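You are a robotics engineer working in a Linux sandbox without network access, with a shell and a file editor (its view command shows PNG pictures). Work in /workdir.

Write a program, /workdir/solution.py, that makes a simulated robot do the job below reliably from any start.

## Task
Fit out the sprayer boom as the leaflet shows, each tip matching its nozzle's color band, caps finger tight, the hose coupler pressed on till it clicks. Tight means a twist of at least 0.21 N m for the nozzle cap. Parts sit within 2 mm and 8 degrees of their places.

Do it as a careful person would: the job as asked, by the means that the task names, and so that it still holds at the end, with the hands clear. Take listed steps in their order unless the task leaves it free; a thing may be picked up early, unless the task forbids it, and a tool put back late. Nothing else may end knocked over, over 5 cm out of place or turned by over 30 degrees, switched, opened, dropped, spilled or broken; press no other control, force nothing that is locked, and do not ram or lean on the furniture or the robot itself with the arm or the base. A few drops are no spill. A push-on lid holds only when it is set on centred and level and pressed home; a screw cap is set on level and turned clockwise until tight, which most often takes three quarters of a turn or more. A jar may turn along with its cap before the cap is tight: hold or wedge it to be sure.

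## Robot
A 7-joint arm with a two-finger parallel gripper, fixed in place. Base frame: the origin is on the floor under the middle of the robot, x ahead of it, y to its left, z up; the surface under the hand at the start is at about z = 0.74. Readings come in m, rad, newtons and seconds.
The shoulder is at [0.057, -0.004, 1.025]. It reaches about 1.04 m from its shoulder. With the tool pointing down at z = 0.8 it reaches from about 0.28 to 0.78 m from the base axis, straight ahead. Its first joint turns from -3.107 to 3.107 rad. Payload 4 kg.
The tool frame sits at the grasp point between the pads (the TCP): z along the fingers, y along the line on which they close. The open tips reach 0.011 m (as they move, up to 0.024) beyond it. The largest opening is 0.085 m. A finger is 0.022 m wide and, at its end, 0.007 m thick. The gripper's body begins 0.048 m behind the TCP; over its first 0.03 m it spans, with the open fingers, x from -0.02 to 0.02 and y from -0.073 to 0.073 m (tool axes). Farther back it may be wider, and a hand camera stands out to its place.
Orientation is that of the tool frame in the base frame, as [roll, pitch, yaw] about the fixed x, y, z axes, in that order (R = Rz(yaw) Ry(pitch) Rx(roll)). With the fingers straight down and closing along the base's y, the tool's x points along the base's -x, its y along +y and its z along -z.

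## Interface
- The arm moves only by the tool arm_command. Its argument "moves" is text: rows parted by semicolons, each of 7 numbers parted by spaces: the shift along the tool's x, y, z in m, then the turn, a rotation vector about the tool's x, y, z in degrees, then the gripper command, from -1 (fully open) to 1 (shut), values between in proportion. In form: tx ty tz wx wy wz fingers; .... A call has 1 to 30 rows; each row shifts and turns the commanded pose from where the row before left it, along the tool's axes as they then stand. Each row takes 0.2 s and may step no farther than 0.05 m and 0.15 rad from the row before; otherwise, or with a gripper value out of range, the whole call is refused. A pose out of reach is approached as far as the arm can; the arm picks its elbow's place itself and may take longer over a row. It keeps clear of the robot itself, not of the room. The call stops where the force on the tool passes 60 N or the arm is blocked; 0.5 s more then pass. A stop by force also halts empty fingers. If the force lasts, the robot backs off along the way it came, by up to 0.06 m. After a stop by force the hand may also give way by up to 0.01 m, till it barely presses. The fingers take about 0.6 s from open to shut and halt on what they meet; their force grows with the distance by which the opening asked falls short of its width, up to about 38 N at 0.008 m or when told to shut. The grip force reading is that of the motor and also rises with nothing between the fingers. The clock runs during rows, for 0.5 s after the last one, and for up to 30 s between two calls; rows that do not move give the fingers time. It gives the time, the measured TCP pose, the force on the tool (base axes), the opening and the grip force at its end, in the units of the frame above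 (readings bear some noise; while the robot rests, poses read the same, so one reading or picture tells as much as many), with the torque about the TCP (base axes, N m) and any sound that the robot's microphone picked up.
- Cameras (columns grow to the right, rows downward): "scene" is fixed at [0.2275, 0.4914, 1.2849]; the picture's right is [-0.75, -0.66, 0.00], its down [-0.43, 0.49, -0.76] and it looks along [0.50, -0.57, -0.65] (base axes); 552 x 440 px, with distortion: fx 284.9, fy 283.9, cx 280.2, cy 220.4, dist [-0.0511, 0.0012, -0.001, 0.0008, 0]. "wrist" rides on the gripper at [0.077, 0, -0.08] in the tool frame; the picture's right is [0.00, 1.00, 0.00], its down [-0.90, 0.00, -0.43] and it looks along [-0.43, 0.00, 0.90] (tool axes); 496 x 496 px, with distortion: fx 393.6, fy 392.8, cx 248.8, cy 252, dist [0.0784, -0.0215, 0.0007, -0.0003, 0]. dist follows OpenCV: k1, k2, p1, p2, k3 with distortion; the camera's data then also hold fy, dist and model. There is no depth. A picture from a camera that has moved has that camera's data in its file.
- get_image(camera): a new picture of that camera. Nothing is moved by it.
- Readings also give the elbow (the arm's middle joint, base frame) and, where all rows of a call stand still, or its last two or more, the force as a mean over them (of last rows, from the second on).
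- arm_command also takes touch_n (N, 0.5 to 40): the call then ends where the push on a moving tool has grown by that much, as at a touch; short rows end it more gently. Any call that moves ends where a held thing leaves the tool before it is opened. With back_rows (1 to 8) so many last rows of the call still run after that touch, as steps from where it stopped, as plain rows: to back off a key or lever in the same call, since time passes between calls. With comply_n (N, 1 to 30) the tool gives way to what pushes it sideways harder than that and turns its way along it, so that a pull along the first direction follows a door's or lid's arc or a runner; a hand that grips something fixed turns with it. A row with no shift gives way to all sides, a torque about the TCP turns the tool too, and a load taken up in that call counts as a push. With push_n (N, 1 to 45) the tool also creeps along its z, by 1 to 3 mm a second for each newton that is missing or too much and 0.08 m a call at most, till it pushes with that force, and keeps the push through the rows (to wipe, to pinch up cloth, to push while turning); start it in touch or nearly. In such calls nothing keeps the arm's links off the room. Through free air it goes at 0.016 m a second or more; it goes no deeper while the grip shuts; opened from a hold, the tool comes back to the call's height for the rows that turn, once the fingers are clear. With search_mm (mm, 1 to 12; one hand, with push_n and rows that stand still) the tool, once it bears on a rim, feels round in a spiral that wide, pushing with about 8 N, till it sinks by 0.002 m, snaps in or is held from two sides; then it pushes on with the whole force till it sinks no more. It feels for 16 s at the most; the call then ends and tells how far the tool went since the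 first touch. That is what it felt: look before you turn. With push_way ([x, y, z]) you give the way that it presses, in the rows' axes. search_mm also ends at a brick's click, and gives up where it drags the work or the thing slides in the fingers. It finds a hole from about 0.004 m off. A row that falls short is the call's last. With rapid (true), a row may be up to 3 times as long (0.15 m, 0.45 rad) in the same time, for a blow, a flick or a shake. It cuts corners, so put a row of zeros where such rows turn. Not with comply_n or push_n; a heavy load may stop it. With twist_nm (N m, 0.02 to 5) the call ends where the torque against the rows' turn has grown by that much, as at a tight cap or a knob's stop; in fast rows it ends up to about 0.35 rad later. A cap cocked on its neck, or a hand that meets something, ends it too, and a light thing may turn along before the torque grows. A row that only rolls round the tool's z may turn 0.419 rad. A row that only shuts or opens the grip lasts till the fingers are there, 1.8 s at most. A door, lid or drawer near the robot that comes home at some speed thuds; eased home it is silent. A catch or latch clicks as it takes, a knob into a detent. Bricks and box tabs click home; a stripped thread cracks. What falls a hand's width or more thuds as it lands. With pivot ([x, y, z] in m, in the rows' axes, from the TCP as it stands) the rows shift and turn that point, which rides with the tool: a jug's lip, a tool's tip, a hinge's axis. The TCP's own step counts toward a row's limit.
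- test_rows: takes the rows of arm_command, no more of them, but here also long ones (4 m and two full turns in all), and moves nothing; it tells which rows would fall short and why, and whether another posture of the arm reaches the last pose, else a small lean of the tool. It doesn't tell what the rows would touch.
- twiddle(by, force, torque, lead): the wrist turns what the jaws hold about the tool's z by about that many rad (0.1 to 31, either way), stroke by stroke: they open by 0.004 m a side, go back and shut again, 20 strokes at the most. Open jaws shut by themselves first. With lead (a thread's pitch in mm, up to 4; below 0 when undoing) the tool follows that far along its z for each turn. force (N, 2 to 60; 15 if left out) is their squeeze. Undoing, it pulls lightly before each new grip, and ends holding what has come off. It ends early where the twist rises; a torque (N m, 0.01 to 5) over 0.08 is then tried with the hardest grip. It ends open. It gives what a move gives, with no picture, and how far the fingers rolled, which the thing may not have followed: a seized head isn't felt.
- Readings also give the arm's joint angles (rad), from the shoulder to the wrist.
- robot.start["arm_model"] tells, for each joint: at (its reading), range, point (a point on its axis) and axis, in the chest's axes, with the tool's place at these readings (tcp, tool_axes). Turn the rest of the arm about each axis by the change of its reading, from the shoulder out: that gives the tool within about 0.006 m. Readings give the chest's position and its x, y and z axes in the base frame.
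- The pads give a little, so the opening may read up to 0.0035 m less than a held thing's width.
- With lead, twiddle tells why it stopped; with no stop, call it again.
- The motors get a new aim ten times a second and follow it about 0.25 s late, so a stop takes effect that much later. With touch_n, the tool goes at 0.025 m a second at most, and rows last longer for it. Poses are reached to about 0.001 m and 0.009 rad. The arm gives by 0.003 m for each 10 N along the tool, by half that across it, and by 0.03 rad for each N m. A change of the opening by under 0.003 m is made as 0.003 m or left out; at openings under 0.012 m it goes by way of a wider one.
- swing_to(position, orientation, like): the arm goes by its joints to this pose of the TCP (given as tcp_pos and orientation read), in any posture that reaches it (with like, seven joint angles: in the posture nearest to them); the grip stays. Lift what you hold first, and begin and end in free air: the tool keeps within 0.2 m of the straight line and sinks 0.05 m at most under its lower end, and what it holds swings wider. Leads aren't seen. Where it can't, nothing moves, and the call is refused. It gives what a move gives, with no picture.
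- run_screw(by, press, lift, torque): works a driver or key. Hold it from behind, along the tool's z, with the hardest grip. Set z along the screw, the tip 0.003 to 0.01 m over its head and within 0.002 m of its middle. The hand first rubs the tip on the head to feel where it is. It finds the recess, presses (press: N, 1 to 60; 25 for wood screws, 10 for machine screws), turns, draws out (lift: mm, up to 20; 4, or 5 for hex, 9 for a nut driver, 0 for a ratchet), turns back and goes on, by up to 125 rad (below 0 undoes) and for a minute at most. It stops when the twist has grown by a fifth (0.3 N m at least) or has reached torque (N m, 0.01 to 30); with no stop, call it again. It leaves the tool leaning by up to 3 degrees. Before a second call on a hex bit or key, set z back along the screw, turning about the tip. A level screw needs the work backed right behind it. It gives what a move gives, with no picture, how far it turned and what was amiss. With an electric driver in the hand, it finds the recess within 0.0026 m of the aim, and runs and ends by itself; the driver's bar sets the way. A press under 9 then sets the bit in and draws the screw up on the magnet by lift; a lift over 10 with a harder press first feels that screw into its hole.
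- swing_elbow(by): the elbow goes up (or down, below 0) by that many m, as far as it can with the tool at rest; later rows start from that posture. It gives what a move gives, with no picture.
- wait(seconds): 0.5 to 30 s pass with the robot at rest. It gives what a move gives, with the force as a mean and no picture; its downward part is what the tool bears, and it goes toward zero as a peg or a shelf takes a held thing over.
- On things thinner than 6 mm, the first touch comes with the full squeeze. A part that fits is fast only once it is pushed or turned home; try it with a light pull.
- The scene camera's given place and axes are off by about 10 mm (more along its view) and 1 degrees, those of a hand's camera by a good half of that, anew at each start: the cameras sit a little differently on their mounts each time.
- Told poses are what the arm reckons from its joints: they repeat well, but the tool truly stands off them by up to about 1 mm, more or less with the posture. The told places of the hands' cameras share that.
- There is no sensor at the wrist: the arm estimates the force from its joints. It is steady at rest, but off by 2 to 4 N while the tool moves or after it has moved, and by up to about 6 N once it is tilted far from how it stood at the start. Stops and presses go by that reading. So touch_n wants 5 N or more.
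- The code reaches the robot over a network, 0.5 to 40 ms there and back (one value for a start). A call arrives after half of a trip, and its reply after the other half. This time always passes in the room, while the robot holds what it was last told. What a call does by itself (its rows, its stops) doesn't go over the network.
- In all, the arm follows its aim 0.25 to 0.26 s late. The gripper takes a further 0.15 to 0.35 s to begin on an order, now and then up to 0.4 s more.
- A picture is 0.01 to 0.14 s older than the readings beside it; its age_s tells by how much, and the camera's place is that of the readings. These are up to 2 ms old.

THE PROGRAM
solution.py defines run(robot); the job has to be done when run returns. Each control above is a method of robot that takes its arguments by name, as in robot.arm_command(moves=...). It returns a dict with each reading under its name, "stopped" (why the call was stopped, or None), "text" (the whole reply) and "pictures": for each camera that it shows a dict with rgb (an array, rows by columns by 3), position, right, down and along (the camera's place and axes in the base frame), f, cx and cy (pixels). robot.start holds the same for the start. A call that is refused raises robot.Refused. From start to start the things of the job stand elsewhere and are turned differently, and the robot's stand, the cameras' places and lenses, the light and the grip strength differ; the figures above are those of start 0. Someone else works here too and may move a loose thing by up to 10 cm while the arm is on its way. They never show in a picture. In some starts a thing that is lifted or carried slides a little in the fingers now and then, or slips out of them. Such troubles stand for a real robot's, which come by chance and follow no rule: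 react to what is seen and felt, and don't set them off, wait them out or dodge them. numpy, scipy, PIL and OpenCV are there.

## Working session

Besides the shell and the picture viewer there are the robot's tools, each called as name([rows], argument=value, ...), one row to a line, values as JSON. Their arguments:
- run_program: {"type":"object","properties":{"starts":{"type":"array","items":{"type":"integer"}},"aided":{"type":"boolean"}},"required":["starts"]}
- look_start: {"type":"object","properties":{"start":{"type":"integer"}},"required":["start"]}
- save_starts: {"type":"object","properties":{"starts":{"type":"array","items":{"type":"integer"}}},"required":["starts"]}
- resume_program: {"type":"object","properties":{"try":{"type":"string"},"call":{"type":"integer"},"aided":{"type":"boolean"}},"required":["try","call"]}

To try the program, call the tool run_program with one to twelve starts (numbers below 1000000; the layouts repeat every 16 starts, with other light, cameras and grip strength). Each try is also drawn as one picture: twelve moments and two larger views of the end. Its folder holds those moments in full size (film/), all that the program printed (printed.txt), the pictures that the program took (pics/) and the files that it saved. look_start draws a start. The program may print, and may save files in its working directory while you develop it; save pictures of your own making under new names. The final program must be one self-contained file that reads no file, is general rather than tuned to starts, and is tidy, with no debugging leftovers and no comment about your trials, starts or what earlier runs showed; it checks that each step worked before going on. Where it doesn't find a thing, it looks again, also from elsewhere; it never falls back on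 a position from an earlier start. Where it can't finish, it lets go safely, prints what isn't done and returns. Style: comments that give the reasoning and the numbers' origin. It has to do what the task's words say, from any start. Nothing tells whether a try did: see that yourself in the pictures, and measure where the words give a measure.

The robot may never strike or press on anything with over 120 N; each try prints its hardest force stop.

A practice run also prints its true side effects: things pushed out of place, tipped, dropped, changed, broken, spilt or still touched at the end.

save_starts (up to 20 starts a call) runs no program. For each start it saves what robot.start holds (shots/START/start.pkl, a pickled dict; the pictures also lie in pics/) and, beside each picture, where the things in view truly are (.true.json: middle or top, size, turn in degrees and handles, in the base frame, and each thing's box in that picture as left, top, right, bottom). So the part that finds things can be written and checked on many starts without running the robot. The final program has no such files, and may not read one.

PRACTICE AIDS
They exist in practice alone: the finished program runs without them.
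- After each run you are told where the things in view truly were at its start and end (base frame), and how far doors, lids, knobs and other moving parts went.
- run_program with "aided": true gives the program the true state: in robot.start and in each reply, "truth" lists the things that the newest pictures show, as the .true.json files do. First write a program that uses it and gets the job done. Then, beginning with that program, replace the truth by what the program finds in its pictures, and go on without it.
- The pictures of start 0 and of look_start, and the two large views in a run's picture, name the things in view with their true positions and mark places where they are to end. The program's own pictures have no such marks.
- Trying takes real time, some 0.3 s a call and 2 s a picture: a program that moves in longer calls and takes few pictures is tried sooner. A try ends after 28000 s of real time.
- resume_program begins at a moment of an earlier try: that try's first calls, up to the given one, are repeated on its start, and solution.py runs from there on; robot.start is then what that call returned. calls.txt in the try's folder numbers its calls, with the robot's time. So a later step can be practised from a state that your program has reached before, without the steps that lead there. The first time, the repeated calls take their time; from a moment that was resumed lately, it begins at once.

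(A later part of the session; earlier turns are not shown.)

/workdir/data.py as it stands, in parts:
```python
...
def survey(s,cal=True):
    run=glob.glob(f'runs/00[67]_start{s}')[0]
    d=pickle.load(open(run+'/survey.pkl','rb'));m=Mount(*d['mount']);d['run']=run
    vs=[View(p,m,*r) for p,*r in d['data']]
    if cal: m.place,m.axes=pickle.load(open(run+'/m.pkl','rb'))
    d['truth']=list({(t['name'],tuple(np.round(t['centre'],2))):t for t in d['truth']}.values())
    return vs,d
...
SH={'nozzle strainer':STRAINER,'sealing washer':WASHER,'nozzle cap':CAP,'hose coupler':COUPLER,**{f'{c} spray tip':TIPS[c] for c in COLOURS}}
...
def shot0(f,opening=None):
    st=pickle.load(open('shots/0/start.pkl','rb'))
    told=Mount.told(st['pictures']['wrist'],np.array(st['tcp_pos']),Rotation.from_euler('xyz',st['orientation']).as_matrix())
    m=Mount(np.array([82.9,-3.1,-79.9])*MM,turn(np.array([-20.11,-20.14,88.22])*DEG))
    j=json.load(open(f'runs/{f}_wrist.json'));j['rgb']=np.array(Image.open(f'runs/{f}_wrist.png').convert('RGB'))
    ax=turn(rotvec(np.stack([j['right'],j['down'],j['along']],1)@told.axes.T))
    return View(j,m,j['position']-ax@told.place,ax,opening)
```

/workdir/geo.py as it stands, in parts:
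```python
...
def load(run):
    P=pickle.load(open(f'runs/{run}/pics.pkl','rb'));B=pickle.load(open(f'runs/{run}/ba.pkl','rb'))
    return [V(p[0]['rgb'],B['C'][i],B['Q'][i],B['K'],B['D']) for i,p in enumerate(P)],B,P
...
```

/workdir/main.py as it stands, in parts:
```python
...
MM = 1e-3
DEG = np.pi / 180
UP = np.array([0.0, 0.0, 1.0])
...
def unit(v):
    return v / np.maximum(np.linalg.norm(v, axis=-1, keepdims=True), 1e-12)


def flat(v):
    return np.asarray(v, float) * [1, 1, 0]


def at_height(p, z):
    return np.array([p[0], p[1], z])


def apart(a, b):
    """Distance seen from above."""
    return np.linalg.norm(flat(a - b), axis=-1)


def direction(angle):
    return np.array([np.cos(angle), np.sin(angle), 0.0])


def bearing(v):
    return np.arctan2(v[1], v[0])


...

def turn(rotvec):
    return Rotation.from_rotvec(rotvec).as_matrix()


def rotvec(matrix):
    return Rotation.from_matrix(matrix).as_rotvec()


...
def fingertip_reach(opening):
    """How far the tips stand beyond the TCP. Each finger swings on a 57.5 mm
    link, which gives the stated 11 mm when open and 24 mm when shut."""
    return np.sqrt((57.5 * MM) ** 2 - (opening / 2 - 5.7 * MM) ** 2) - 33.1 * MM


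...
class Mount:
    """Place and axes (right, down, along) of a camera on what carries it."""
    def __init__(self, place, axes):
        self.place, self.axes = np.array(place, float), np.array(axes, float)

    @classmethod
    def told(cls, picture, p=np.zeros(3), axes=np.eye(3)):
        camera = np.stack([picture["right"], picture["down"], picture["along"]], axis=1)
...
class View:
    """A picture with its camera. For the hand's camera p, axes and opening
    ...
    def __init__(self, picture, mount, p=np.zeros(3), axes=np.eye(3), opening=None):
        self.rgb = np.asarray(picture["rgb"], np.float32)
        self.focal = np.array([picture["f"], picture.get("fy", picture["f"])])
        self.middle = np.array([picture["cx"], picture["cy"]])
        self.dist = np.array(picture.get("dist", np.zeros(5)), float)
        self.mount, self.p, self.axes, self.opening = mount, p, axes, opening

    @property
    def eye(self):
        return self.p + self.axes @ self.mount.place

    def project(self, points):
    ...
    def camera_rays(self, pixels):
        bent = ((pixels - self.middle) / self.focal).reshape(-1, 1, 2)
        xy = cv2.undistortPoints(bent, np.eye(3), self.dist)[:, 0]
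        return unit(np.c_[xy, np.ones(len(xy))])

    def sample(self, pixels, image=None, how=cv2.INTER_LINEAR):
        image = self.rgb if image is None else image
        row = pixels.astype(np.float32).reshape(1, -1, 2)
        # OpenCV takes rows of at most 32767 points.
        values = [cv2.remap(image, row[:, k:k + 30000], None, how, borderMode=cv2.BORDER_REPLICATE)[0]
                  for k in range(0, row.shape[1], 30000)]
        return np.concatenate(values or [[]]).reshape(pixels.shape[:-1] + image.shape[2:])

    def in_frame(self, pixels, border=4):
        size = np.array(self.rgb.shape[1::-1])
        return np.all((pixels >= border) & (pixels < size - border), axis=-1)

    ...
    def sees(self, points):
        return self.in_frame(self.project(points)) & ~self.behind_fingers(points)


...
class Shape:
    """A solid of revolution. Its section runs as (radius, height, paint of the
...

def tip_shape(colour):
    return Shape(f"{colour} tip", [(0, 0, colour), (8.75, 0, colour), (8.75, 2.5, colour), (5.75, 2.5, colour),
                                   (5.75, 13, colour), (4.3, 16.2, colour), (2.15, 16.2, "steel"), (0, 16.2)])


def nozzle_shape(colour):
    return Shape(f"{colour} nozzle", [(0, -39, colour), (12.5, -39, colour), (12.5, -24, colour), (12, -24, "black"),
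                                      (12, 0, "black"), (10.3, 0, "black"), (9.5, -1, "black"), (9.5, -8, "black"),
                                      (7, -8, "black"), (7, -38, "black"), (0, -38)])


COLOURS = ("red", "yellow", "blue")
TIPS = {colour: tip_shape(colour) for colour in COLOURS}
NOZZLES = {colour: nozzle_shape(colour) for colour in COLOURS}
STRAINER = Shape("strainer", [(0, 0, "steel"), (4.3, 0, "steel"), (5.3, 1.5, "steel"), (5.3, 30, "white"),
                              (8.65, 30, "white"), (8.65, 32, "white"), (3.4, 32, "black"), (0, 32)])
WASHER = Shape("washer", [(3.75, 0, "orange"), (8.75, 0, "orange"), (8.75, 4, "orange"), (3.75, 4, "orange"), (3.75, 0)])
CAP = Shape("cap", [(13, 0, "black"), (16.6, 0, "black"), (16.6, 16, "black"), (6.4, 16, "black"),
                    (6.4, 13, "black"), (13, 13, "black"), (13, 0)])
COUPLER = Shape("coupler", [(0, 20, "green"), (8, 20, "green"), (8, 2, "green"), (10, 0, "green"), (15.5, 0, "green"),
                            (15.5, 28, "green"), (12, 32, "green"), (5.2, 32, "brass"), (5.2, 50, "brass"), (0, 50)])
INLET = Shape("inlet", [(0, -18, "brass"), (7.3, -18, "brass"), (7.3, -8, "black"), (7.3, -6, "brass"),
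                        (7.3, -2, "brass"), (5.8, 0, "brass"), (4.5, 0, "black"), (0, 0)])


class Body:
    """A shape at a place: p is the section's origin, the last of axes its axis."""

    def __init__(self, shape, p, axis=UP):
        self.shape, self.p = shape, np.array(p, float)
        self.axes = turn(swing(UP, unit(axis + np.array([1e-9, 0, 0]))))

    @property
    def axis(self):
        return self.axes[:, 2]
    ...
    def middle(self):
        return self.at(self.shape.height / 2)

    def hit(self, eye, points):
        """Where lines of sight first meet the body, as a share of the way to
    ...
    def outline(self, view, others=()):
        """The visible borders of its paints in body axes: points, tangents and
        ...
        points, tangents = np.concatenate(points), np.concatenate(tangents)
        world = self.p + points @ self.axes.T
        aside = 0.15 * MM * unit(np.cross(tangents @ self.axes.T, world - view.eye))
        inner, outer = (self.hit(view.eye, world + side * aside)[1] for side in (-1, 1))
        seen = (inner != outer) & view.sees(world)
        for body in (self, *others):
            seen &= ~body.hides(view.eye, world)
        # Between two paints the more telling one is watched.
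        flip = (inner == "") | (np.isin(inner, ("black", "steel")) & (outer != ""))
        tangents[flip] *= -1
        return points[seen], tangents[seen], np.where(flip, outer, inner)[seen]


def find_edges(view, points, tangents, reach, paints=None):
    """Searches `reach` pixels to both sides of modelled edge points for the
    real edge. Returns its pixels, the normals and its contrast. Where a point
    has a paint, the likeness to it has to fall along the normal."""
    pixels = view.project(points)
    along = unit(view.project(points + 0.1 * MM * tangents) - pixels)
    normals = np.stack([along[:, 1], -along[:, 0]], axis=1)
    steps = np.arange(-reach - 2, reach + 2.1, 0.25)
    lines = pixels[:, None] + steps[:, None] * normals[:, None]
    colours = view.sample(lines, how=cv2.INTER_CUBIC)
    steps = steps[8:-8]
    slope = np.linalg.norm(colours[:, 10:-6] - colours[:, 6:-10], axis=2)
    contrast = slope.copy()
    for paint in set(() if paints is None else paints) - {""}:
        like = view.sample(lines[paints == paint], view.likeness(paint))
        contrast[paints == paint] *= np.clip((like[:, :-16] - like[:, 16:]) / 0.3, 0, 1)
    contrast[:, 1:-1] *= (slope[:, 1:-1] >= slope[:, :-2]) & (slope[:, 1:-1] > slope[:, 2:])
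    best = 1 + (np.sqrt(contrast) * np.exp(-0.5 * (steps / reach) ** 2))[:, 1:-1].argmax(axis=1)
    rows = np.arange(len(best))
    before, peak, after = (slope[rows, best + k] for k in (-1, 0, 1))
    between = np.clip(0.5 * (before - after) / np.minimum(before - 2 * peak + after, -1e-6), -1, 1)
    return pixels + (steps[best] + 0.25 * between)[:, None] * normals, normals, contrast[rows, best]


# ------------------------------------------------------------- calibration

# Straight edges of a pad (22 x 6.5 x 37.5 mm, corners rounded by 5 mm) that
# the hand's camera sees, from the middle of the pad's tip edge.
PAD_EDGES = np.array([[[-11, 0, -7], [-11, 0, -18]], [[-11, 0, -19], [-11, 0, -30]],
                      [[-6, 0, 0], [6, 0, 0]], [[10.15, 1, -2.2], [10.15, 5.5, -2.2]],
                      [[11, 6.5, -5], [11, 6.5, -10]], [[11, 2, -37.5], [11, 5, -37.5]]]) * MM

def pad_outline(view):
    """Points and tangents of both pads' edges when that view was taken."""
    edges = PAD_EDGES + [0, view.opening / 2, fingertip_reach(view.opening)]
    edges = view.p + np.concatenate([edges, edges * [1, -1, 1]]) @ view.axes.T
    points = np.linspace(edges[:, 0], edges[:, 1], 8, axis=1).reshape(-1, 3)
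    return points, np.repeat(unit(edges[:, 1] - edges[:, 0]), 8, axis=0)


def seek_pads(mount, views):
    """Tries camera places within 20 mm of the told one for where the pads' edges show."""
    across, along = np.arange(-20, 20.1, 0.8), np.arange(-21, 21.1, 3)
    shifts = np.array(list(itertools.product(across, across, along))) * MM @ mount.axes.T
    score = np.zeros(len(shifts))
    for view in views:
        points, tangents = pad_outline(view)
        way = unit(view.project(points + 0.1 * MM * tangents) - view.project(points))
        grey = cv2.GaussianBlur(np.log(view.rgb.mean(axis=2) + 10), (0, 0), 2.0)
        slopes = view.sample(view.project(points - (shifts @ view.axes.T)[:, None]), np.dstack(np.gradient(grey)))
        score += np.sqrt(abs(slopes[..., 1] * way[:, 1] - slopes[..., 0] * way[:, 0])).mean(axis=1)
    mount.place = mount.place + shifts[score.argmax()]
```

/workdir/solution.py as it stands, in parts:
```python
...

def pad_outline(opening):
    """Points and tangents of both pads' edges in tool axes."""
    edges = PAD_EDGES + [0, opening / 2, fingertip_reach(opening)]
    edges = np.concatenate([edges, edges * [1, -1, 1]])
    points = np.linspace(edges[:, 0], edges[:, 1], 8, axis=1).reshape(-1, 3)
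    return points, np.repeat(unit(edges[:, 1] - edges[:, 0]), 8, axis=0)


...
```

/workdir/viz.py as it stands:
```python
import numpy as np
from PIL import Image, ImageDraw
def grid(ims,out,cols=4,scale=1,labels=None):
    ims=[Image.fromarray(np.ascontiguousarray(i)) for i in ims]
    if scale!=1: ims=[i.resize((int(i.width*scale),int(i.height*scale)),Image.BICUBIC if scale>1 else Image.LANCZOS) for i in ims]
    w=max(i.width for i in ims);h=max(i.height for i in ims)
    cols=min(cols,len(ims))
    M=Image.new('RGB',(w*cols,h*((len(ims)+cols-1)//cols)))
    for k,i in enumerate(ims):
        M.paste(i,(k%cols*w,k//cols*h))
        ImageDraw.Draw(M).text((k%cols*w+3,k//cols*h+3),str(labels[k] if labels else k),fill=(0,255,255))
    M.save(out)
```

View /workdir/v/a.png

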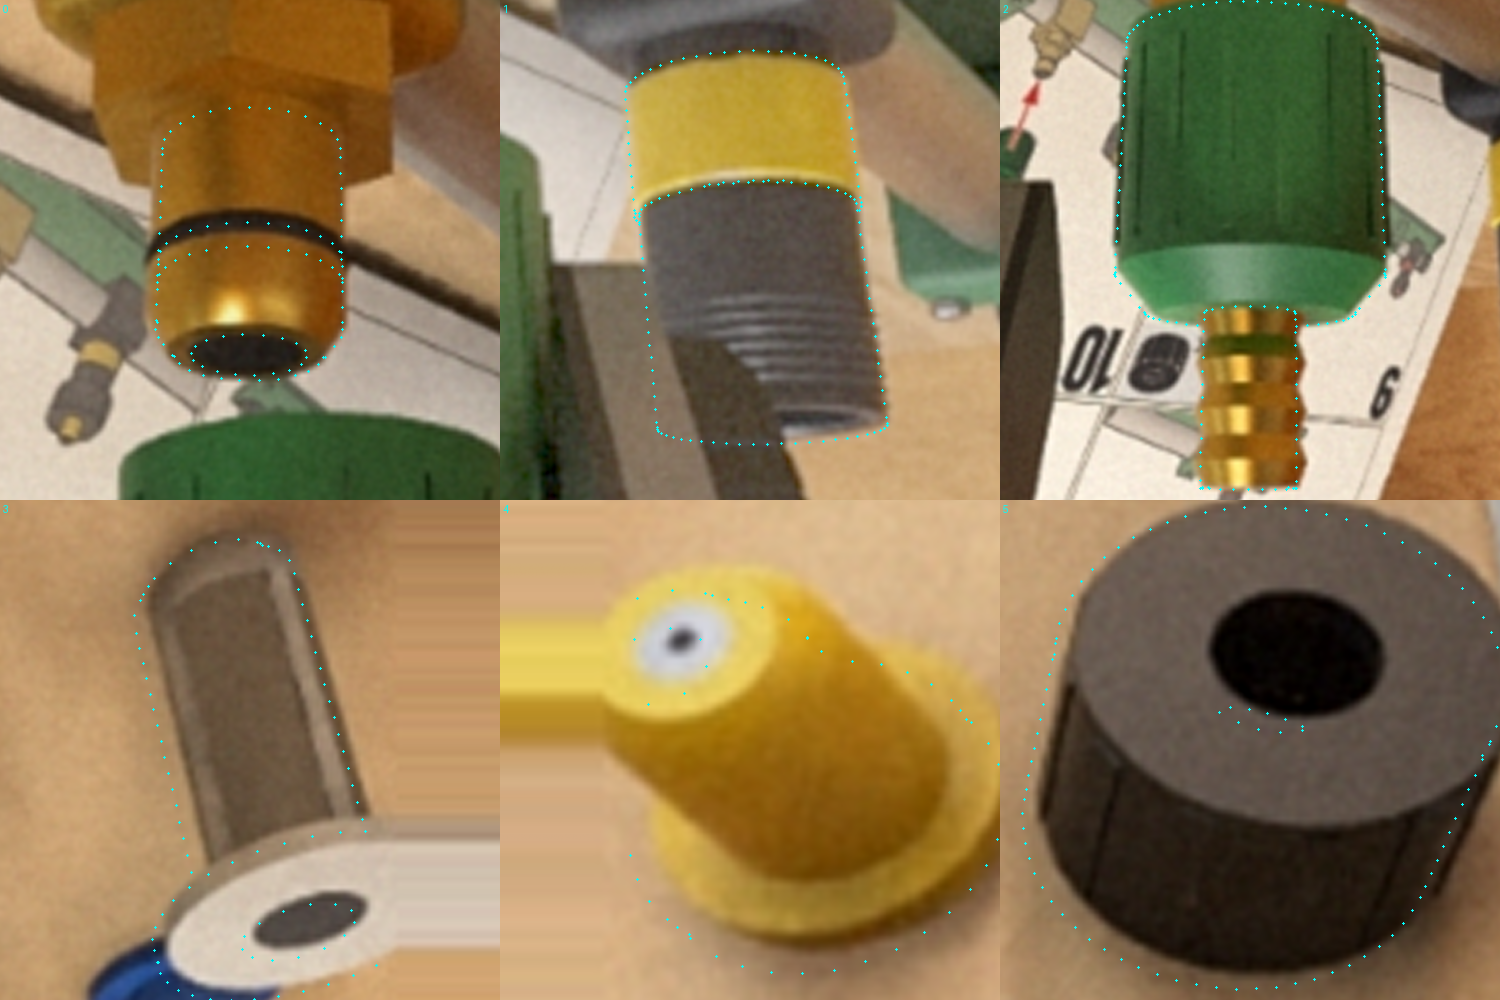

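```bash
cd /workdir && cat > t1.py <<'E'
from data import *
import collections
import matplotlib;matplotlib.use('Agg');import matplotlib.pyplot as plt
E
python t1.py 2>&1 | tail -1
cat > t1.py <<'E'
from data import *
import collections
S=collections.defaultdict(list)
for s in range(16):
    vs,d=survey(s)
    wood=np.median(np.concatenate([v.rgb[:300:4,::4].reshape(-1,3) for v in vs[:4]]),axis=0)
    P=collections.defaultdict(list)
    for t in d['truth']:
        if t['name'] not in SH or t['name']=='hose coupler' or apart(np.array(t['centre']),d['c'])>.5: continue
        b=Body(SH[t['name']],at_height(t['centre'],t['foot_top_z'][0]))
        for v in vs:
            if not v.sees(b.middle[None])[0]: continue
            c=v.project(b.middle[None])[0];g=np.stack(np.meshgrid(np.arange(-30,30),np.arange(-30,30)),-1).reshape(-1,2)+np.round(c)
            pa=b.hit(v.eye,v.eye+v.camera_rays(g)@(v.axes@v.mount.axes).T)[1]
            for k in set(pa)-{''}:
                m=ndimage.binary_erosion((pa==k).reshape(60,60),iterations=2).ravel()&v.in_frame(g)
                if m.any(): P[b.shape.name[:3]+' '+k].append(v.sample(g[m]))
    P={k:np.concatenate(v) for k,v in P.items()}
    print(s,wood,{k:np.median(v,0).astype(int).tolist() for k,v in sorted(P.items()) if len(v)>40 and k!='str black' and k[4:]!='steel' or k=='str steel'})
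    P['wood']=np.concatenate([v.rgb[:300:8,::8].reshape(-1,3) for v in vs])
    for k,v in P.items(): S[k].append((v,wood))
pickle.dump(dict(S),open('v/cols.pkl','wb'))
E
python t1.py
```

```text
ModuleNotFoundError: No module named 'matplotlib'
0 [192. 154. 112.] {'blu blue': [50, 65, 104], 'cap black': [56, 50, 48], 'red red': [138, 38, 29], 'str steel': [101, 77, 52], 'str white': [206, 192, 176], 'was orange': [188, 83, 54], 'yel yellow': [165, 121, 21]}
1 [252. 193. 155.] {'blu blue': [75, 91, 157], 'cap black': [80, 66, 68], 'red red': [190, 50, 42], 'str steel': [117, 85, 64], 'str white': [253, 226, 219], 'was orange': [240, 99, 70], 'yel yellow': [216, 154, 33]}
2 [183. 144. 104.] {'blu blue': [53, 70, 113], 'cap black': [59, 52, 50], 'red red': [148, 40, 30], 'str steel': [94, 71, 48], 'str white': [198, 179, 163], 'was orange': [173, 75, 49], 'yel yellow': [173, 131, 26]}
3 [199. 151. 111.] {'blu blue': [55, 72, 121], 'cap black': [69, 58, 56], 'red red': [162, 43, 33], 'str steel': [106, 79, 57], 'str white': [214, 187, 171], 'was orange': [197, 86, 59], 'yel yellow': [181, 129, 19]}
4 [178. 131.  96.] {'blu blue': [45, 57, 96], 'cap black': [64, 51, 48], 'red red': [141, 34, 25], 'str steel': [83, 56, 35], 'str white': [189, 163, 149], 'was orange': [187, 78, 50], 'yel yellow': [175, 123, 18]}
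5 [172. 127.  90.] {'blu blue': [33, 44, 76], 'cap black': [52, 43, 42], 'red red': [123, 29, 22], 'str steel': [78, 56, 38], 'str white': [190, 164, 151], 'was orange': [157, 61, 39], 'yel yellow': [139, 98, 16]}
6 [179. 136.  98.] {'blu blue': [47, 65, 110], 'cap black': [61, 52, 50], 'red red': [134, 34, 26], 'str steel': [99, 74, 52], 'str white': [193, 168, 153], 'was orange': [184, 78, 53], 'yel yellow': [164, 116, 17]}
7 [183. 149. 115.] {'blu blue': [44, 62, 110], 'cap black': [60, 54, 55], 'red red': [140, 39, 30], 'str steel': [86, 66, 48], 'str white': [198, 179, 170], 'was orange': [178, 76, 50], 'yel yellow': [160, 119, 22]}
8 [168. 130.  99.] {'blu blue': [45, 59, 97], 'cap black': [57, 51, 51], 'red red': [131, 36, 29], 'str steel': [75, 58, 42], 'str white': [172, 156, 149], 'was orange': [159, 70, 49], 'yel yellow': [149, 109, 21]}
9 [160. 128.  98.] {'blu blue': [59, 79, 133], 'cap black': [50, 46, 47], 'red red': [120, 31, 25], 'str steel': [80, 62, 47], 'str white': [171, 159, 154], 'was orange': [165, 72, 52], 'yel yellow': [114, 82, 23]}
10 [179. 139. 101.] {'blu blue': [39, 54, 90], 'cap black': [59, 50, 48], 'red red': [145, 36, 27], 'str steel': [93, 70, 50], 'str white': [193, 170, 154], 'was orange': [172, 72, 47], 'yel yellow': [160, 117, 28]}
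11 [173. 132.  92.] {'blu blue': [46, 62, 101], 'cap black': [53, 45, 43], 'red red': [108, 28, 21], 'str steel': [83, 61, 40], 'str white': [187, 164, 148], 'was orange': [164, 68, 44], 'yel yellow': [164, 117, 18]}
12 [195. 149. 107.] {'blu blue': [43, 58, 96], 'cap black': [60, 50, 47], 'red red': [135, 33, 24], 'str steel': [93, 70, 49], 'str white': [213, 190, 172], 'was orange': [192, 81, 52], 'yel yellow': [179, 128, 23]}
13 [189. 145. 110.] {'blu blue': [50, 66, 114], 'cap black': [61, 51, 52], 'red red': [158, 41, 33], 'str steel': [98, 73, 53], 'str white': [225, 203, 197], 'was orange': [189, 78, 53], 'yel yellow': [160, 111, 18]}
14 [157. 122.  89.] {'blu blue': [36, 52, 87], 'cap black': [47, 40, 39], 'red red': [130, 34, 26], 'str steel': [71, 54, 37], 'str white': [173, 157, 146], 'was orange': [151, 63, 41], 'yel yellow': [124, 86, 12]}
15 [210. 159. 114.] {'blu blue': [51, 67, 107], 'cap black': [64, 54, 50], 'red red': [150, 38, 27], 'str steel': [105, 77, 52], 'str white': [241, 217, 197], 'was orange': [198, 82, 53], 'yel yellow': [175, 124, 25]}
```

```bash
cd /workdir && python - <<'E'
s=open('/workdir/src/30_view.py').read()
s=s.replace('''        self.place, self.axes = np.array(place, float), np.array(axes, float)

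''','''        self.place, self.axes = np.array(place, float), np.array(axes, float)
        self.gains = np.full(3, 1 / 255)

''')
s=s.replace('''    def in_frame(self''','''    def likeness(self, paint):
        """For each pixel, from 0 to 1, how much it looks like a paint. Ratios of
        channels hardly change in shadow; each ramp runs from beyond the value
        of the wood and the other paints to just short of the paint's own."""
        if paint not in self.likenesses:
            r, g, b = np.moveaxis(cv2.GaussianBlur(self.rgb, (0, 0), 0.7) * self.mount.gains + 0.01, -1, 0)
            grey = (r + g + b) / 3
            plain = ramp(np.minimum(np.minimum(r, g), b) / np.maximum(np.maximum(r, g), b), 0.7, 0.88)
            self.likenesses[paint] = {
                "red": lambda: ramp(g / r, 0.62, 0.36) * ramp(b / g, 0.4, 0.6),
                "orange": lambda: ramp(g / r, 0.76, 0.54) * ramp(b / g, 0.4, 0.6),
                "yellow": lambda: ramp(b / np.minimum(r, g), 0.65, 0.35),
                "brass": lambda: ramp(b / np.minimum(r, g), 0.7, 0.4),
                "blue": lambda: ramp(r / b, 1.0, 0.5) * ramp(g / b, 1.1, 0.9),
                "green": lambda: ramp(np.maximum(r, b) / g, 1.0, 0.7),
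                "black": lambda: ramp(np.log(grey), np.log(0.6), np.log(0.04)) * 2,
                "white": lambda: plain * ramp(grey, 0.1, 0.6),
                "steel": lambda: ramp(grey, 0.6, 0.3),
            }[paint]().astype(np.float32)
        return self.likenesses[paint]

    def in_frame(self''')
s=s.replace('''self.opening = mount, p, axes, opening
''','''self.opening = mount, p, axes, opening
        self.likenesses = {}
''')
open('/workdir/src/30_view.py','w').write(s)
s=open('/workdir/src/10_base.py').read()
s=s.replace('''def turn(rotvec):''','''def ramp(value, zero, one):
    return np.clip((value - zero) / (one - zero), 0, 1)


def turn(rotvec):''')
open('/workdir/src/10_base.py','w').write(s)
E
cat src/[0-9]*.py > main.py
cat > t1.py <<'E'
from data import *
vs,d=survey(0);wood=np.median(np.concatenate([v.rgb[:300:4,::4].reshape(-1,3) for v in vs[:4]]),axis=0);g0=np.array([.72,.62,.485])/wood
V=[shot0(f'008_start0/pics/{k}') for k in ('017','039','061','083')]
for v in V: v.mount.gains=g0
for s,k in ((1,2),(9,1)):
    vs,d=survey(s);wood=np.median(np.concatenate([v.rgb[:300:4,::4].reshape(-1,3) for v in vs[:4]]),axis=0);vs[0].mount.gains=np.array([.72,.62,.485])/wood;V.append(vs[k])
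ims=[]
for v in V:
    sl=np.s_[170:400,150:380]
    ims.append(v.rgb.astype(np.uint8)[sl])
    for p in ('red','orange','yellow','blue','green','black','white'): ims.append(np.dstack([(np.clip(v.likeness(p)/(2 if p=='black' else 1),0,1)*255).astype(np.uint8)]*3)[sl])
grid(ims,'v/a.png',8)
E
python t1.py
```

```text
(no output)
```

View /workdir/v/a.png

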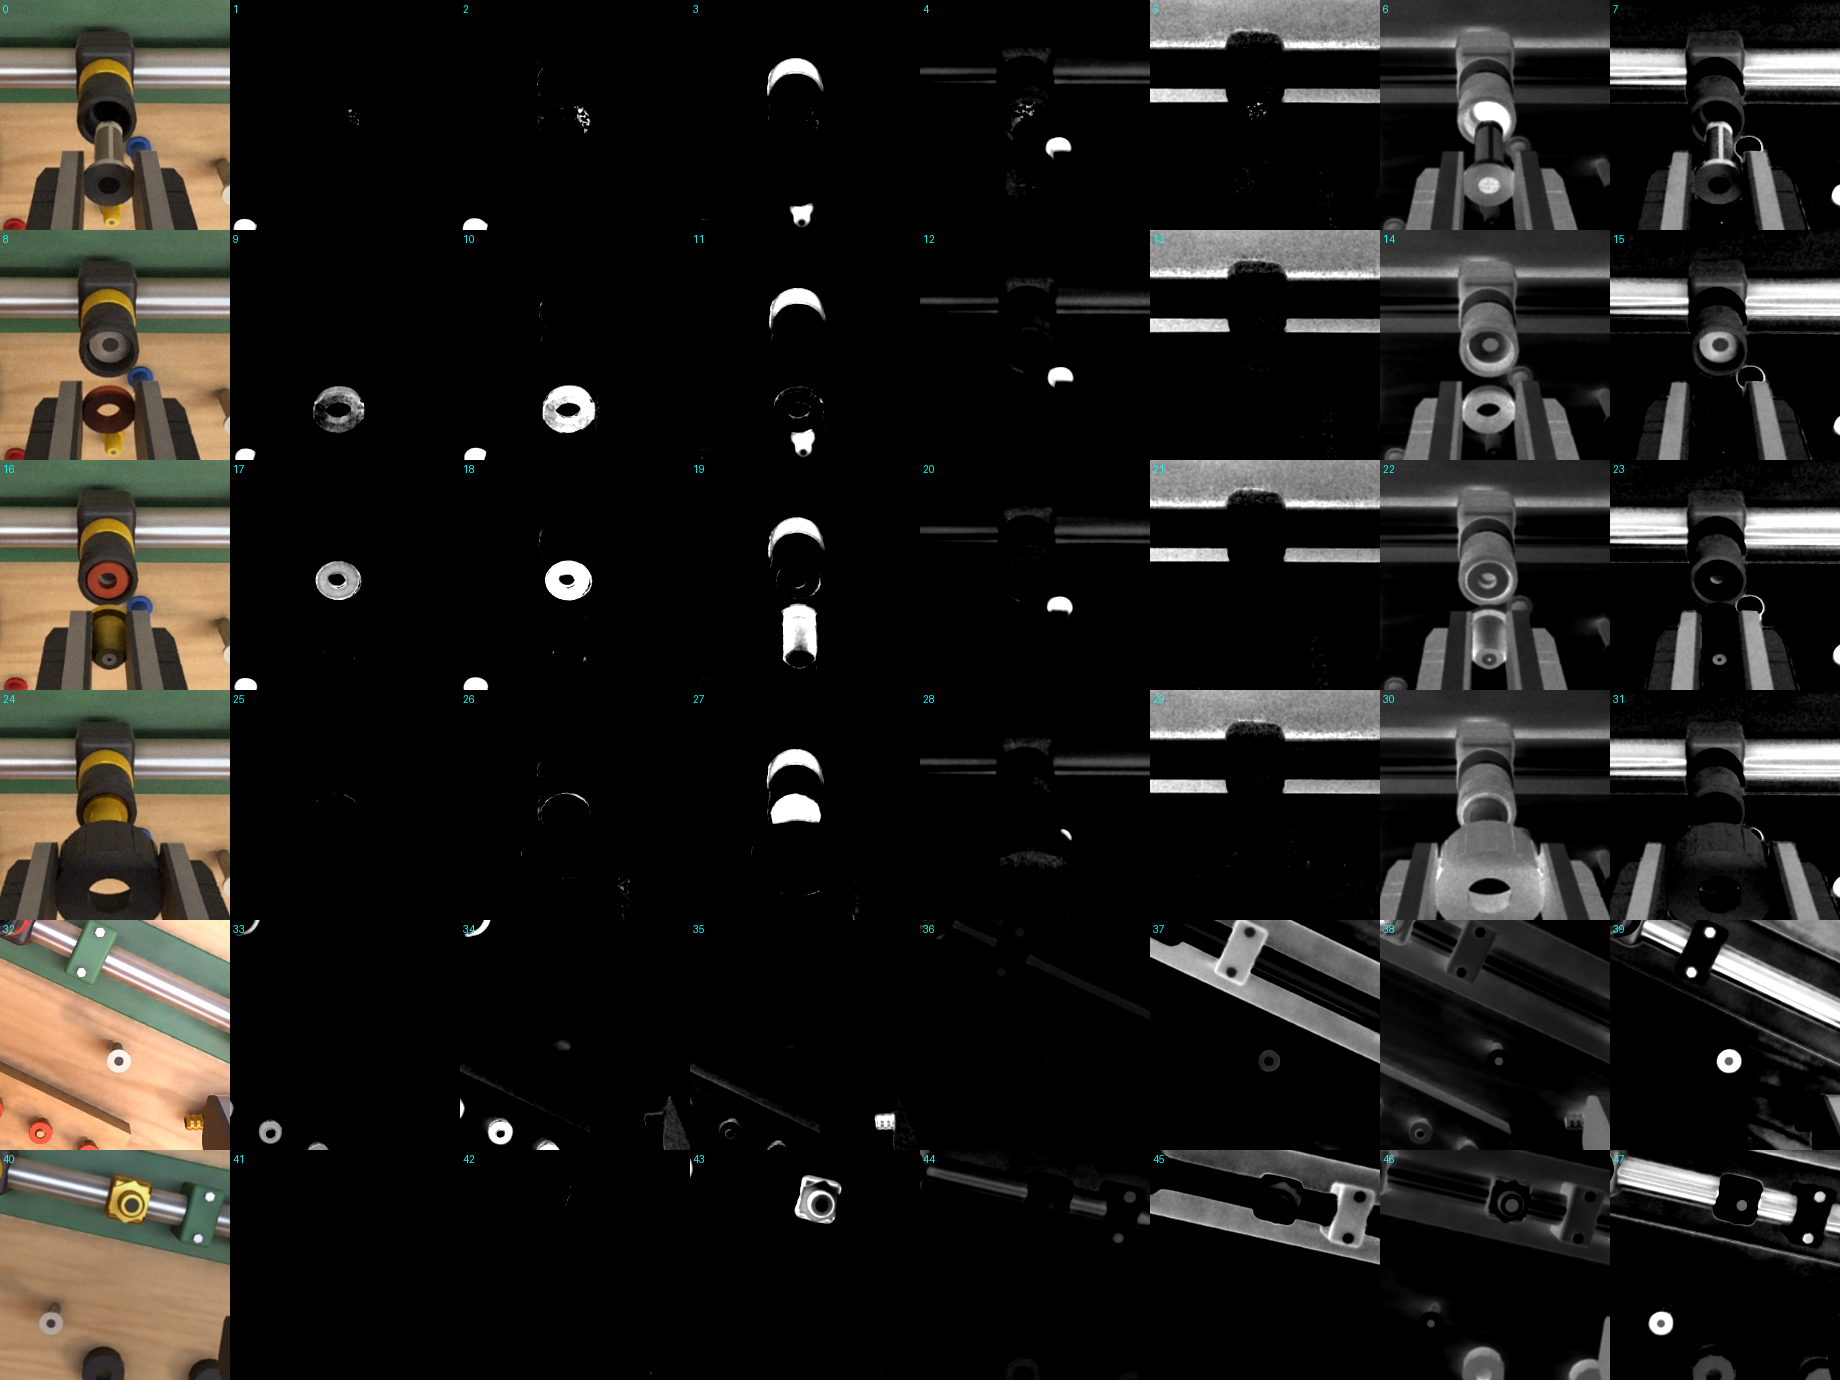

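```bash
cd /workdir && python - <<'E'
s=open('/workdir/src/40_calib.py').read()
a,b=s.split('\n\n# ------------------------------------------------------------- calibration')
a=a.replace('- {""}:','- {"white", "steel"}:').replace('''has a paint, the likeness to it has to fall along the normal."""''','''has a paint, the likeness to it has to fall along the normal; white and
    steel may be lighter or darker than what lies behind them."""''')
a='\n\n# ----------------------------------------------------------------- fitting\n'+a[1:]+'''

def fit(bodies, views, spread, frame=np.eye(3), others=(), reaches=(4, 2.5, 1.5), mount=None):
    """Moves bodies till their outlines lie on the pictures' edges. `spread`
    tells how far they may be off: mm along, then degrees about the axes of
    `frame`. With `mount`, the hand's camera is corrected too, by these bodies
    and the pads. Returns the share of outline points that found an edge."""
    spread = np.array(spread) * np.repeat([MM, DEG], 3)
    movers = [(body, body.p, body.axes, body.middle - body.p) for body in bodies]
    scales = np.array([spread] * len(bodies) + [np.repeat([6 * MM, 0.6 * DEG], 3)] * bool(mount))
    told = mount and (mount.place, mount.axes)

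    def gaps(change, edges):
        steps = scales.copy()
        steps[scales > 0] *= change
        for (body, p, axes, half), step in zip(movers, steps):
            tilt = turn(frame @ step[3:])
            body.p, body.axes = p + frame @ step[:3] + half - tilt @ half, tilt @ axes
        if mount:
            mount.place, mount.axes = told[0] + steps[-1, :3], turn(steps[-1, 3:]) @ told[1]
        return np.concatenate([
            np.where(contrast > FAINTEST_EDGE, ((view.project(body.p + points @ body.axes.T) - pixels) * normals).sum(axis=1), 9)
            for view, body, points, pixels, normals, contrast in edges])

    def misfit(change, edges, reach):
        # Wrong edges count little (Cauchy's loss); the spread acts as a spring.
        gap = gaps(change, edges) / (reach / 3)
        return np.concatenate([np.sign(gap) * np.sqrt(np.log1p(gap * gap)), change])

    change = np.zeros((scales > 0).sum())
    for reach in reaches:
        edges = []
        for view in views:
            outlines = [(body, *body.outline(view, others)) for body in bodies]
            for body, points, tangents, paints in outlines + ([(view, *pad_outline(view.opening), None)] if mount else []):
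                if len(points):
                    edges.append((view, body, points, *find_edges(
                        view, body.p + points @ body.axes.T, tangents @ body.axes.T, reach, paints)))
        if not edges:
            return 0.0
        change = least_squares(misfit, change, args=(edges, reach), x_scale="jac", ftol=1e-4, max_nfev=20).x
    return (abs(gaps(change, edges)) < 1).mean()


def seek(body, views, span, step=1.2 * MM, heights=(0,), frame=np.eye(3), others=()):
    """Shifts a body, up to `span` along the first two axes of `frame` and by one
    of `heights` along the third, to where its paints end best along its
    outline. Returns that score, from 0 to 1."""
    rows = [np.arange(-int(half / step), int(half / step) + 1) * step for half in np.broadcast_to(span, 2)]
    shifts = np.array(list(itertools.product(*rows, heights))) @ frame.T
    score, count = np.zeros(len(shifts)), 0
    for view in views:
        points, tangents, paints = (values[::2] for values in body.outline(view, others))
        if len(points) < 8:
            continue
        points = body.p + points @ body.axes.T
        aside = step * unit(np.cross(tangents @ body.axes.T, points - view.eye))
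        outward = view.project(points + aside) - view.project(points)
        pixels = view.project(points + shifts[:, None])
        for paint in set(paints):
            inner, outer = ((pixels + side * outward)[:, paints == paint] for side in (-1, 1))
            if paint in ("white", "steel"):
                fall = abs(np.log((view.sample(inner) + 10) / (view.sample(outer) + 10))).max(axis=2)
            else:
                fall = view.sample(inner, view.likeness(paint)) - view.sample(outer, view.likeness(paint))
            score += np.tanh(2.5 * np.maximum(fall, 0)).sum(axis=1)
        count += len(points)
    if count:
        body.p = body.p + shifts[score.argmax()]
    return score.max() / max(count, 1)
'''
a=a.replace("\ndef find_edges","\nFAINTEST_EDGE = 8         # grey levels a pixel; the grain makes up to about 6\n\n\ndef find_edges")
open('/workdir/src/37_fit.py','w').write(a)
b=b.replace('''def pad_outline(view):
    """Points and tangents of both pads' edges when that view was taken."""
    edges = PAD_EDGES + [0, view.opening / 2, fingertip_reach(view.opening)]
    edges = view.p + np.concatenate([edges, edges * [1, -1, 1]]) @ view.axes.T''','''def pad_outline(opening):
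    """Points and tangents of both pads' edges in tool axes."""
    edges = PAD_EDGES + [0, opening / 2, fingertip_reach(opening)]
    edges = np.concatenate([edges, edges * [1, -1, 1]])''').replace('''        points, tangents = pad_outline(view)
''','''        points, tangents = (values @ view.axes.T for values in pad_outline(view.opening))
        points += view.p
''')
open('/workdir/src/40_calib.py','w').write('\n\n# ------------------------------------------------------------- calibration'+b)
s=open('/workdir/src/35_solids.py').read()
s=s.replace('''        flip = (inner == "") | (np.isin(inner, ("black", "steel")) & (outer != ""))
''','''        rank = {"": 0, "steel": 1, "white": 2, "black": 3}
        flip = np.array([rank.get(a, 4) < rank.get(b, 4) for a, b in zip(inner, outer)])
''')
open('/workdir/src/35_solids.py','w').write(s)
E
cat src/[0-9]*.py > main.py
cat >> data.py <<'E'
def closeups(run):
    P=pickle.load(open(f'runs/{run}/pics.pkl','rb'));B=pickle.load(open(f'runs/{run}/ba.pkl','rb'))
    m=Mount(np.zeros(3),np.eye(3));vs=[View(p[0],m,B['C'][i],B['Q'][i]) for i,p in enumerate(P)]
    m.gains=np.array([.72,.62,.485])/np.median(np.concatenate([v.rgb[:300:8,::8].reshape(-1,3) for v in vs]),axis=0)
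    return vs
E
cat > t1.py <<'E'
from data import *
def prof(b,vs,free,reaches=(3,2,1.5)):
    # free: list of lists of (corner,coord) tied together
    for reach in reaches:
        sec=b.shape.section.copy();E=[];p0=b.p.copy()
        for v in vs:
            P,T,pa=b.outline(v)
            if not len(P): continue
            u,n,c=find_edges(v,b.p+P@b.axes.T,T@b.axes.T,reach,pa);k=c>8
            rz=np.c_[np.hypot(P[:,0],P[:,1]),P[:,2]];d=np.diff(sec,axis=0)
            s=np.clip(((rz[:,None]-sec[:-1])*d).sum(2)/(d*d).sum(1),0,1);j=np.linalg.norm(sec[:-1]+s[...,None]*d-rz[:,None],axis=2).argmin(1)
            E.append((v,unit(flat(P))[k],j[k],s[np.arange(len(j)),j][k,None],u[k],n[k]))
        def f(x):
            S=sec.copy()
            for xx,g in zip(x[3:],free):
                for c in g: S[c]+=xx*MM
            b.shape.section=S;b.p=p0+x[:3]*MM;R=[x[3:]*.5]
            for v,o,j,s,u,n in E:
                rz=S[j]*(1-s)+S[j+1]*s;R.append(((v.project(b.p+(o*rz[:,:1]+UP*rz[:,1:])@b.axes.T)-u)*n).sum(1))
            return np.concatenate(R)
        r=least_squares(f,np.zeros(3+len(free)),loss='cauchy',f_scale=reach/3)
    print('  ',b.p*1e3,np.median(abs(r.fun)).round(2),(b.shape.section*1e3).round(2).tolist())
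R=lambda *a:[(i,0) for i in a];Z=lambda *a:[(i,1) for i in a]
for run in ('005_start0','005_start16'):
    vs=closeups(run)
    for sh,p,ax,free in ((INLET,(.59,.005,.814),UP,[R(1,2),R(3,4),R(5),R(6),Z(2),Z(3),Z(4)]),(NOZZLES['yellow'],(.59,.1,.828),UP,[R(1,2),R(3,4),Z(0,1),Z(2,3)]),
        (STRAINER,(.416,.317,.74),UP,[R(1),R(2,3),R(4,5),R(6),Z(3,4),Z(5,6,7)]),(WASHER,(.511,.24,.767),UP,[R(1,2),R(0,3,4),Z(2,3)]),
        (TIPS['red'],(.446,.166,.74),UP,[R(1,2),R(3,4),R(5),R(6),Z(2,3),Z(4),Z(5,6,7)]),(TIPS['yellow'],(.466,.094,.74),UP,[R(1,2),R(3,4),R(5),R(6),Z(2,3),Z(4),Z(5,6,7)]),(CAP,(.423,-.03,.74),UP,[R(1,2),Z(2,3)]),
        (COUPLER,np.array([.402,.051,.7555])-.025*direction(-171*DEG),direction(-171*DEG),[R(4,5),R(6),R(7,8),Z(5),Z(6,7),Z(8,9)])):
        b=Body(sh,p,ax);sel=[v for v in vs if np.linalg.norm(v.eye-b.p)<.28 and np.all((v.project(b.middle[None])>30)&(v.project(b.middle[None])<[466,310]))]
        q=fit([b],sel,[2,2,2,0,0,3 if sh is COUPLER else 0]);print(sh.name,len(sel),round(q,2),b.p*1e3);prof(b,sel,free)
E
python t1.py
```

```text
inlet 22 0.38 [589.76   5.71 814.65]
   [589.83   5.32 815.18] 0.28 [[0.0, -18.0], [7.79, -18.0], [7.79, -8.48], [7.92, -6.55], [7.92, -3.46], [6.24, 0.0], [4.36, 0.0], [0.0, 0.0]]
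yellow nozzle 29 0.67 [589.83 100.29 828.7 ]
   [589.85 100.3  828.36] 0.24 [[0.0, -37.12], [12.69, -37.12], [12.69, -23.4], [12.1, -23.4], [12.1, 0.0], [10.3, 0.0], [9.5, -1.0], [9.5, -8.0], [7.0, -8.0], [7.0, -38.0], [0.0, -38.0]]
strainer 0 0.0 [416. 317. 740.]
   [416. 317. 740.] 0.0 [[0.0, 0.0], [4.3, 0.0], [5.3, 1.5], [5.3, 30.0], [8.65, 30.0], [8.65, 32.0], [3.4, 32.0], [0.0, 32.0]]
washer 3 0.8 [510.89 239.7  767.52]
   [510.89 239.68 768.09] 0.21 [[3.84, 0.0], [8.73, 0.0], [8.73, 3.39], [3.84, 3.39], [3.84, 0.0]]
red tip 3 0.92 [445.9  166.11 741.18]
   [445.91 166.15 741.02] 0.26 [[0.0, 0.0], [8.69, 0.0], [8.69, 2.22], [6.02, 2.22], [6.02, 12.81], [4.3, 16.2], [2.19, 16.2], [0.0, 16.2]]
yellow tip 19 0.92 [465.77  93.99 740.97]
   [465.76  94.01 741.06] 0.28 [[0.0, 0.0], [8.77, 0.0], [8.77, 2.19], [5.98, 2.19], [5.98, 13.0], [4.26, 16.08], [2.11, 16.08], [0.0, 16.08]]
cap 1 0.84 [423.61 -30.37 739.59]
   [425.1  -31.17 738.86] 0.23 [[13.0, 0.0], [17.28, 0.0], [17.28, 15.22], [6.4, 15.22], [6.4, 13.0], [13.0, 13.0], [13.0, 0.0]]
coupler 5 0.7 [427.26  54.93 756.04]
   [427.02  54.89 756.11] 0.31 [[0.0, 20.0], [8.0, 20.0], [8.0, 2.0], [10.0, 0.0], [15.87, 0.0], [15.87, 26.78], [10.73, 32.72], [5.78, 32.72], [5.78, 49.65], [0.0, 49.65]]
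inlet 22 0.65 [590.03   5.2  814.5 ]
   [590.03   5.2  814.52] 0.25 [[0.0, -18.0], [7.8, -18.0], [7.8, -8.57], [7.99, -6.48], [7.99, -3.76], [6.21, 0.0], [4.39, 0.0], [0.0, 0.0]]
yellow nozzle 30 0.68 [590.03 100.19 827.72]
   [590.03 100.19 827.7 ] 0.21 [[0.0, -37.12], [12.64, -37.12], [12.64, -23.45], [12.12, -23.45], [12.12, 0.0], [10.3, 0.0], [9.5, -1.0], [9.5, -8.0], [7.0, -8.0], [7.0, -38.0], [0.0, -38.0]]
strainer 0 0.0 [416. 317. 740.]
   [416. 317. 740.] 0.0 [[0.0, 0.0], [4.3, 0.0], [5.3, 1.5], [5.3, 30.0], [8.65, 30.0], [8.65, 32.0], [3.4, 32.0], [0.0, 32.0]]
washer 3 0.83 [511.12 239.12 767.16]
   [511.17 239.13 767.4 ] 0.24 [[3.99, 0.0], [8.77, 0.0], [8.77, 3.07], [3.99, 3.07], [3.99, 0.0]]
red tip 2 0.93 [445.8  165.42 740.16]
   [445.79 165.39 740.29] 0.12 [[0.0, 0.0], [8.8, 0.0], [8.8, 2.02], [6.03, 2.02], [6.03, 12.79], [4.36, 15.94], [2.21, 15.94], [0.0, 15.94]]
yellow tip 21 0.94 [465.92  93.79 740.35]
   [465.92  93.79 740.31] 0.24 [[0.0, 0.0], [8.8, 0.0], [8.8, 2.23], [5.99, 2.23], [5.99, 12.85], [4.2, 16.22], [2.13, 16.22], [0.0, 16.22]]
cap 1 0.99 [425.   -31.44 738.45]
   [424.81 -31.32 738.57] 0.19 [[13.0, 0.0], [17.21, 0.0], [17.21, 15.29], [6.4, 15.29], [6.4, 13.0], [13.0, 13.0], [13.0, 0.0]]
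coupler 4 0.77 [427.29  54.47 755.44]
   [427.28  54.45 755.52] 0.34 [[0.0, 20.0], [8.0, 20.0], [8.0, 2.0], [10.0, 0.0], [15.81, 0.0], [15.81, 26.71], [10.58, 32.81], [5.83, 32.81], [5.83, 49.63], [0.0, 49.63]]
```

```bash
cd /workdir && python - <<'E'
s=open('/workdir/src/35_solids.py').read()
i=s.index('def tip_shape');j=s.index('class Body')
s=s[:i]+'''def tip_shape(colour):
    return Shape(f"{colour} tip", [
        (0, 0, colour), (8.8, 0, colour), (8.8, 2.3, colour), (6, 2.3, colour), (6, 13, colour),
        (4.3, 16.2, colour), (2.15, 16.2, "steel"), (0, 16.2)])


def nozzle_shape(colour):
    return Shape(f"{colour} nozzle", [
        (0, -37.1, colour), (12.65, -37.1, colour), (12.65, -23.45, colour), (12.1, -23.45, "black"),
        (12.1, 0, "black"), (10.3, 0, "black"), (9.5, -1, "black"), (9.5, -8, "black"), (7, -8, "black"),
        (7, -36, "black"), (0, -36)])


# All sections were measured in close pictures taken from many sides.
COLOURS = ("red", "yellow", "blue")
TIPS = {colour: tip_shape(colour) for colour in COLOURS}
NOZZLES = {colour: nozzle_shape(colour) for colour in COLOURS}
STRAINER = Shape("strainer", [
    (0, 0, "steel"), (4.3, 0, "steel"), (5.2, 1.5, "steel"), (5.2, 30, "white"), (8.65, 30, "white"),
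    (8.65, 32, "white"), (3.4, 32, "black"), (0, 32)])
WASHER = Shape("washer", [
    (3.8, 0, "orange"), (8.75, 0, "orange"), (8.75, 3.8, "orange"), (3.8, 3.8, "orange"), (3.8, 0)])
CAP = Shape("cap", [
    (13, 0, "black"), (16.8, 0, "black"), (16.8, 16, "black"), (6.4, 16, "black"), (6.4, 13, "black"),
    (13, 13, "black"), (13, 0)])
COUPLER = Shape("coupler", [
    (0, 20, "green"), (8.5, 20, "green"), (8.5, 2, "green"), (10.5, 0, "green"), (15.7, 0, "green"),
    (15.7, 27, "green"), (10.6, 32.8, "green"), (5.7, 32.8, "brass"), (5.7, 49.8, "brass"), (0, 49.8)])
INLET = Shape("inlet", [
    (0, -8.5, "black"), (7.9, -8.5, "black"), (7.9, -6.5, "brass"), (7.9, -3.6, "brass"), (6.2, 0, "brass"),
    (4.4, 0, "black"), (0, 0)])


'''+s[j:]
open('/workdir/src/35_solids.py','w').write(s)
E
cat src/[0-9]*.py > main.py
sed -i "s|    if cal: m.place|    m.gains=np.array([.72,.62,.485])/np.median(np.concatenate([v.rgb[:300:4,::4].reshape(-1,3) for v in vs[:4]]),axis=0)\n    if cal: m.place|" data.py
cat > t1.py <<'E'
from data import *
for s in range(16):
    vs,d=survey(s);m=vs[0].mount;t0=time.time();c,h=d['c'],d['h'];F=turn(UP*h);N=[];sc=[]
    for col in COLOURS:
        tr=[]
        for u in (-.17,0,.17):
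            b=Body(NOZZLES[col],at_height(c+u*direction(h),.828));tr.append((seek(b,vs[4:11],.06,3*MM),b))
        q,b=max(tr,key=lambda t:t[0]);sc.append((round(q,2),round(sorted(t[0] for t in tr)[1],2)));seek(b,vs[4:],4*MM,heights=np.arange(-4,5,2)*MM);N.append(b)
    I=Body(INLET,N[1].p-UP*.0133);qi=seek(I,vs,(.15,.002),frame=turn(UP*bearing(N[2].p-N[0].p)))
    p0,a0=m.place,m.axes
    q=fit(N+[I],vs,[3,3,3,0,0,0],mount=m)
    print(s,np.array(sc).ravel(),round(qi,2),round(q,2),(m.place-p0)*1e3,rotvec(m.axes@a0.T)/DEG,'z',np.array([b.p[2] for b in N+[I]])*1e3,np.array([apart(b.p,N[1].p) for b in (N[0],N[2],I)])*1e3,'r',np.array([apart(b.p,np.array([.06,0,0])) for b in N]),round(time.time()-t0))
    pickle.dump((m.place,m.axes),open(d['run']+'/m.pkl','wb'));pickle.dump([b.p for b in N+[I]],open(d['run']+'/boom.pkl','wb'))
E
python t1.py
```

```text
0 [0.69 0.39 0.74 0.48 0.55 0.41] 0.31 0.79 [-0.03  0.08 -0.01] [0.02 0.02 0.03] z [828.04 828.16 828.17 814.84] [189.97 189.79  95.15] r [0.6  0.54 0.54] 2
1 [0.34 0.33 0.61 0.42 0.55 0.35] 0.29 0.8 [ 0.22 -0.25  0.12] [-0.07 -0.14 -0.09] z [826.41 827.63 827.68 814.62] [190.05 189.66  94.87] r [0.79 0.72 0.69] 2
2 [0.63 0.24 0.5  0.47 0.43 0.42] 0.29 0.76 [ 0.36 -0.14  0.19] [-0.06 -0.22 -0.02] z [826.49 827.05 827.96 814.37] [190.08 189.79  94.97] r [0.69 0.64 0.64] 1
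3 [0.39 0.38 0.49 0.37 0.59 0.35] 0.22 0.7 [ 0.16 -0.02  0.08] [-0.01 -0.12 -0.01] z [826.98 827.65 827.64 813.01] [190.25 190.05   8.71] r [0.76 0.7  0.68] 1
4 [0.61 0.38 0.68 0.49 0.4  0.39] 0.26 0.72 [ 0.11 -0.25  0.07] [-0.08 -0.07 -0.08] z [828.09 827.85 824.14 814.93] [190.2   0.9  94.8] r [0.72 0.68 0.68] 1
5 [0.6  0.34 0.59 0.47 0.45 0.45] 0.22 0.79 [-0.06  0.16 -0.01] [0.04 0.03 0.06] z [827.87 827.88 827.85 814.62] [189.92 190.04  94.9 ] r [0.67 0.63 0.65] 1
6 [0.56 0.38 0.69 0.46 0.65 0.41] 0.32 0.82 [ 0.19 -0.47  0.15] [-0.18 -0.14 -0.13] z [827.9  827.58 827.51 814.43] [190.06 189.98  95.15] r [0.7  0.61 0.58] 1
7 [0.62 0.3  0.72 0.41 0.68 0.34] 0.34 0.79 [ 0.34 -0.    0.21] [-0.01 -0.23  0.01] z [827.19 827.36 827.32 814.23] [189.96 190.01  94.87] r [0.72 0.65 0.63] 1
8 [0.55 0.38 0.7  0.52 0.7  0.4 ] 0.4 0.75 [0.21 0.06 0.09] [ 0.01 -0.14  0.02] z [827.59 827.18 828.02 813.87] [190.   190.13  95.18] r [0.73 0.63 0.58] 1
9 [0.65 0.34 0.69 0.5  0.68 0.41] 0.35 0.82 [ 0.03 -0.03  0.02] [-0.02 -0.02 -0.  ] z [827.62 827.16 827.95 814.01] [190.14 190.19  95.17] r [0.66 0.57 0.53] 1
10 [0.4  0.31 0.52 0.33 0.46 0.4 ] 0.33 0.72 [ 0.51 -0.03  0.28] [-0.04 -0.31  0.02] z [827.35 827.28 828.39 814.26] [190.12 190.33  95.29] r [0.63 0.55 0.53] 1
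11 [0.42 0.36 0.62 0.49 0.69 0.4 ] 0.35 0.74 [0.28 0.08 0.12] [ 0.01 -0.17  0.05] z [826.84 827.87 828.58 814.63] [190.24 189.58  94.86] r [0.78 0.71 0.68] 2
12 [0.66 0.4  0.72 0.51 0.7  0.44] 0.38 0.82 [0.19 0.11 0.08] [ 0.04 -0.11  0.03] z [828.19 828.1  827.88 814.46] [189.94 189.98  94.93] r [0.68 0.61 0.59] 1
13 [0.68 0.38 0.67 0.46 0.67 0.46] 0.36 0.82 [0.46 0.35 0.23] [ 0.1  -0.27  0.11] z [827.47 827.53 827.42 814.27] [189.76 189.84  94.94] r [0.69 0.64 0.64] 1
14 [0.65 0.34 0.6  0.48 0.52 0.43] 0.28 0.73 [ 0.25 -0.29  0.15] [-0.11 -0.16 -0.07] z [827.48 827.99 828.5  814.54] [189.99 189.86  95.02] r [0.69 0.64 0.64] 2
15 [0.48 0.36 0.57 0.37 0.57 0.38] 0.31 0.78 [-0.13  0.42 -0.07] [0.13 0.09 0.15] z [828.77 828.23 828.48 815.3 ] [189.98 190.14  95.1 ] r [0.72 0.65 0.63] 1
```

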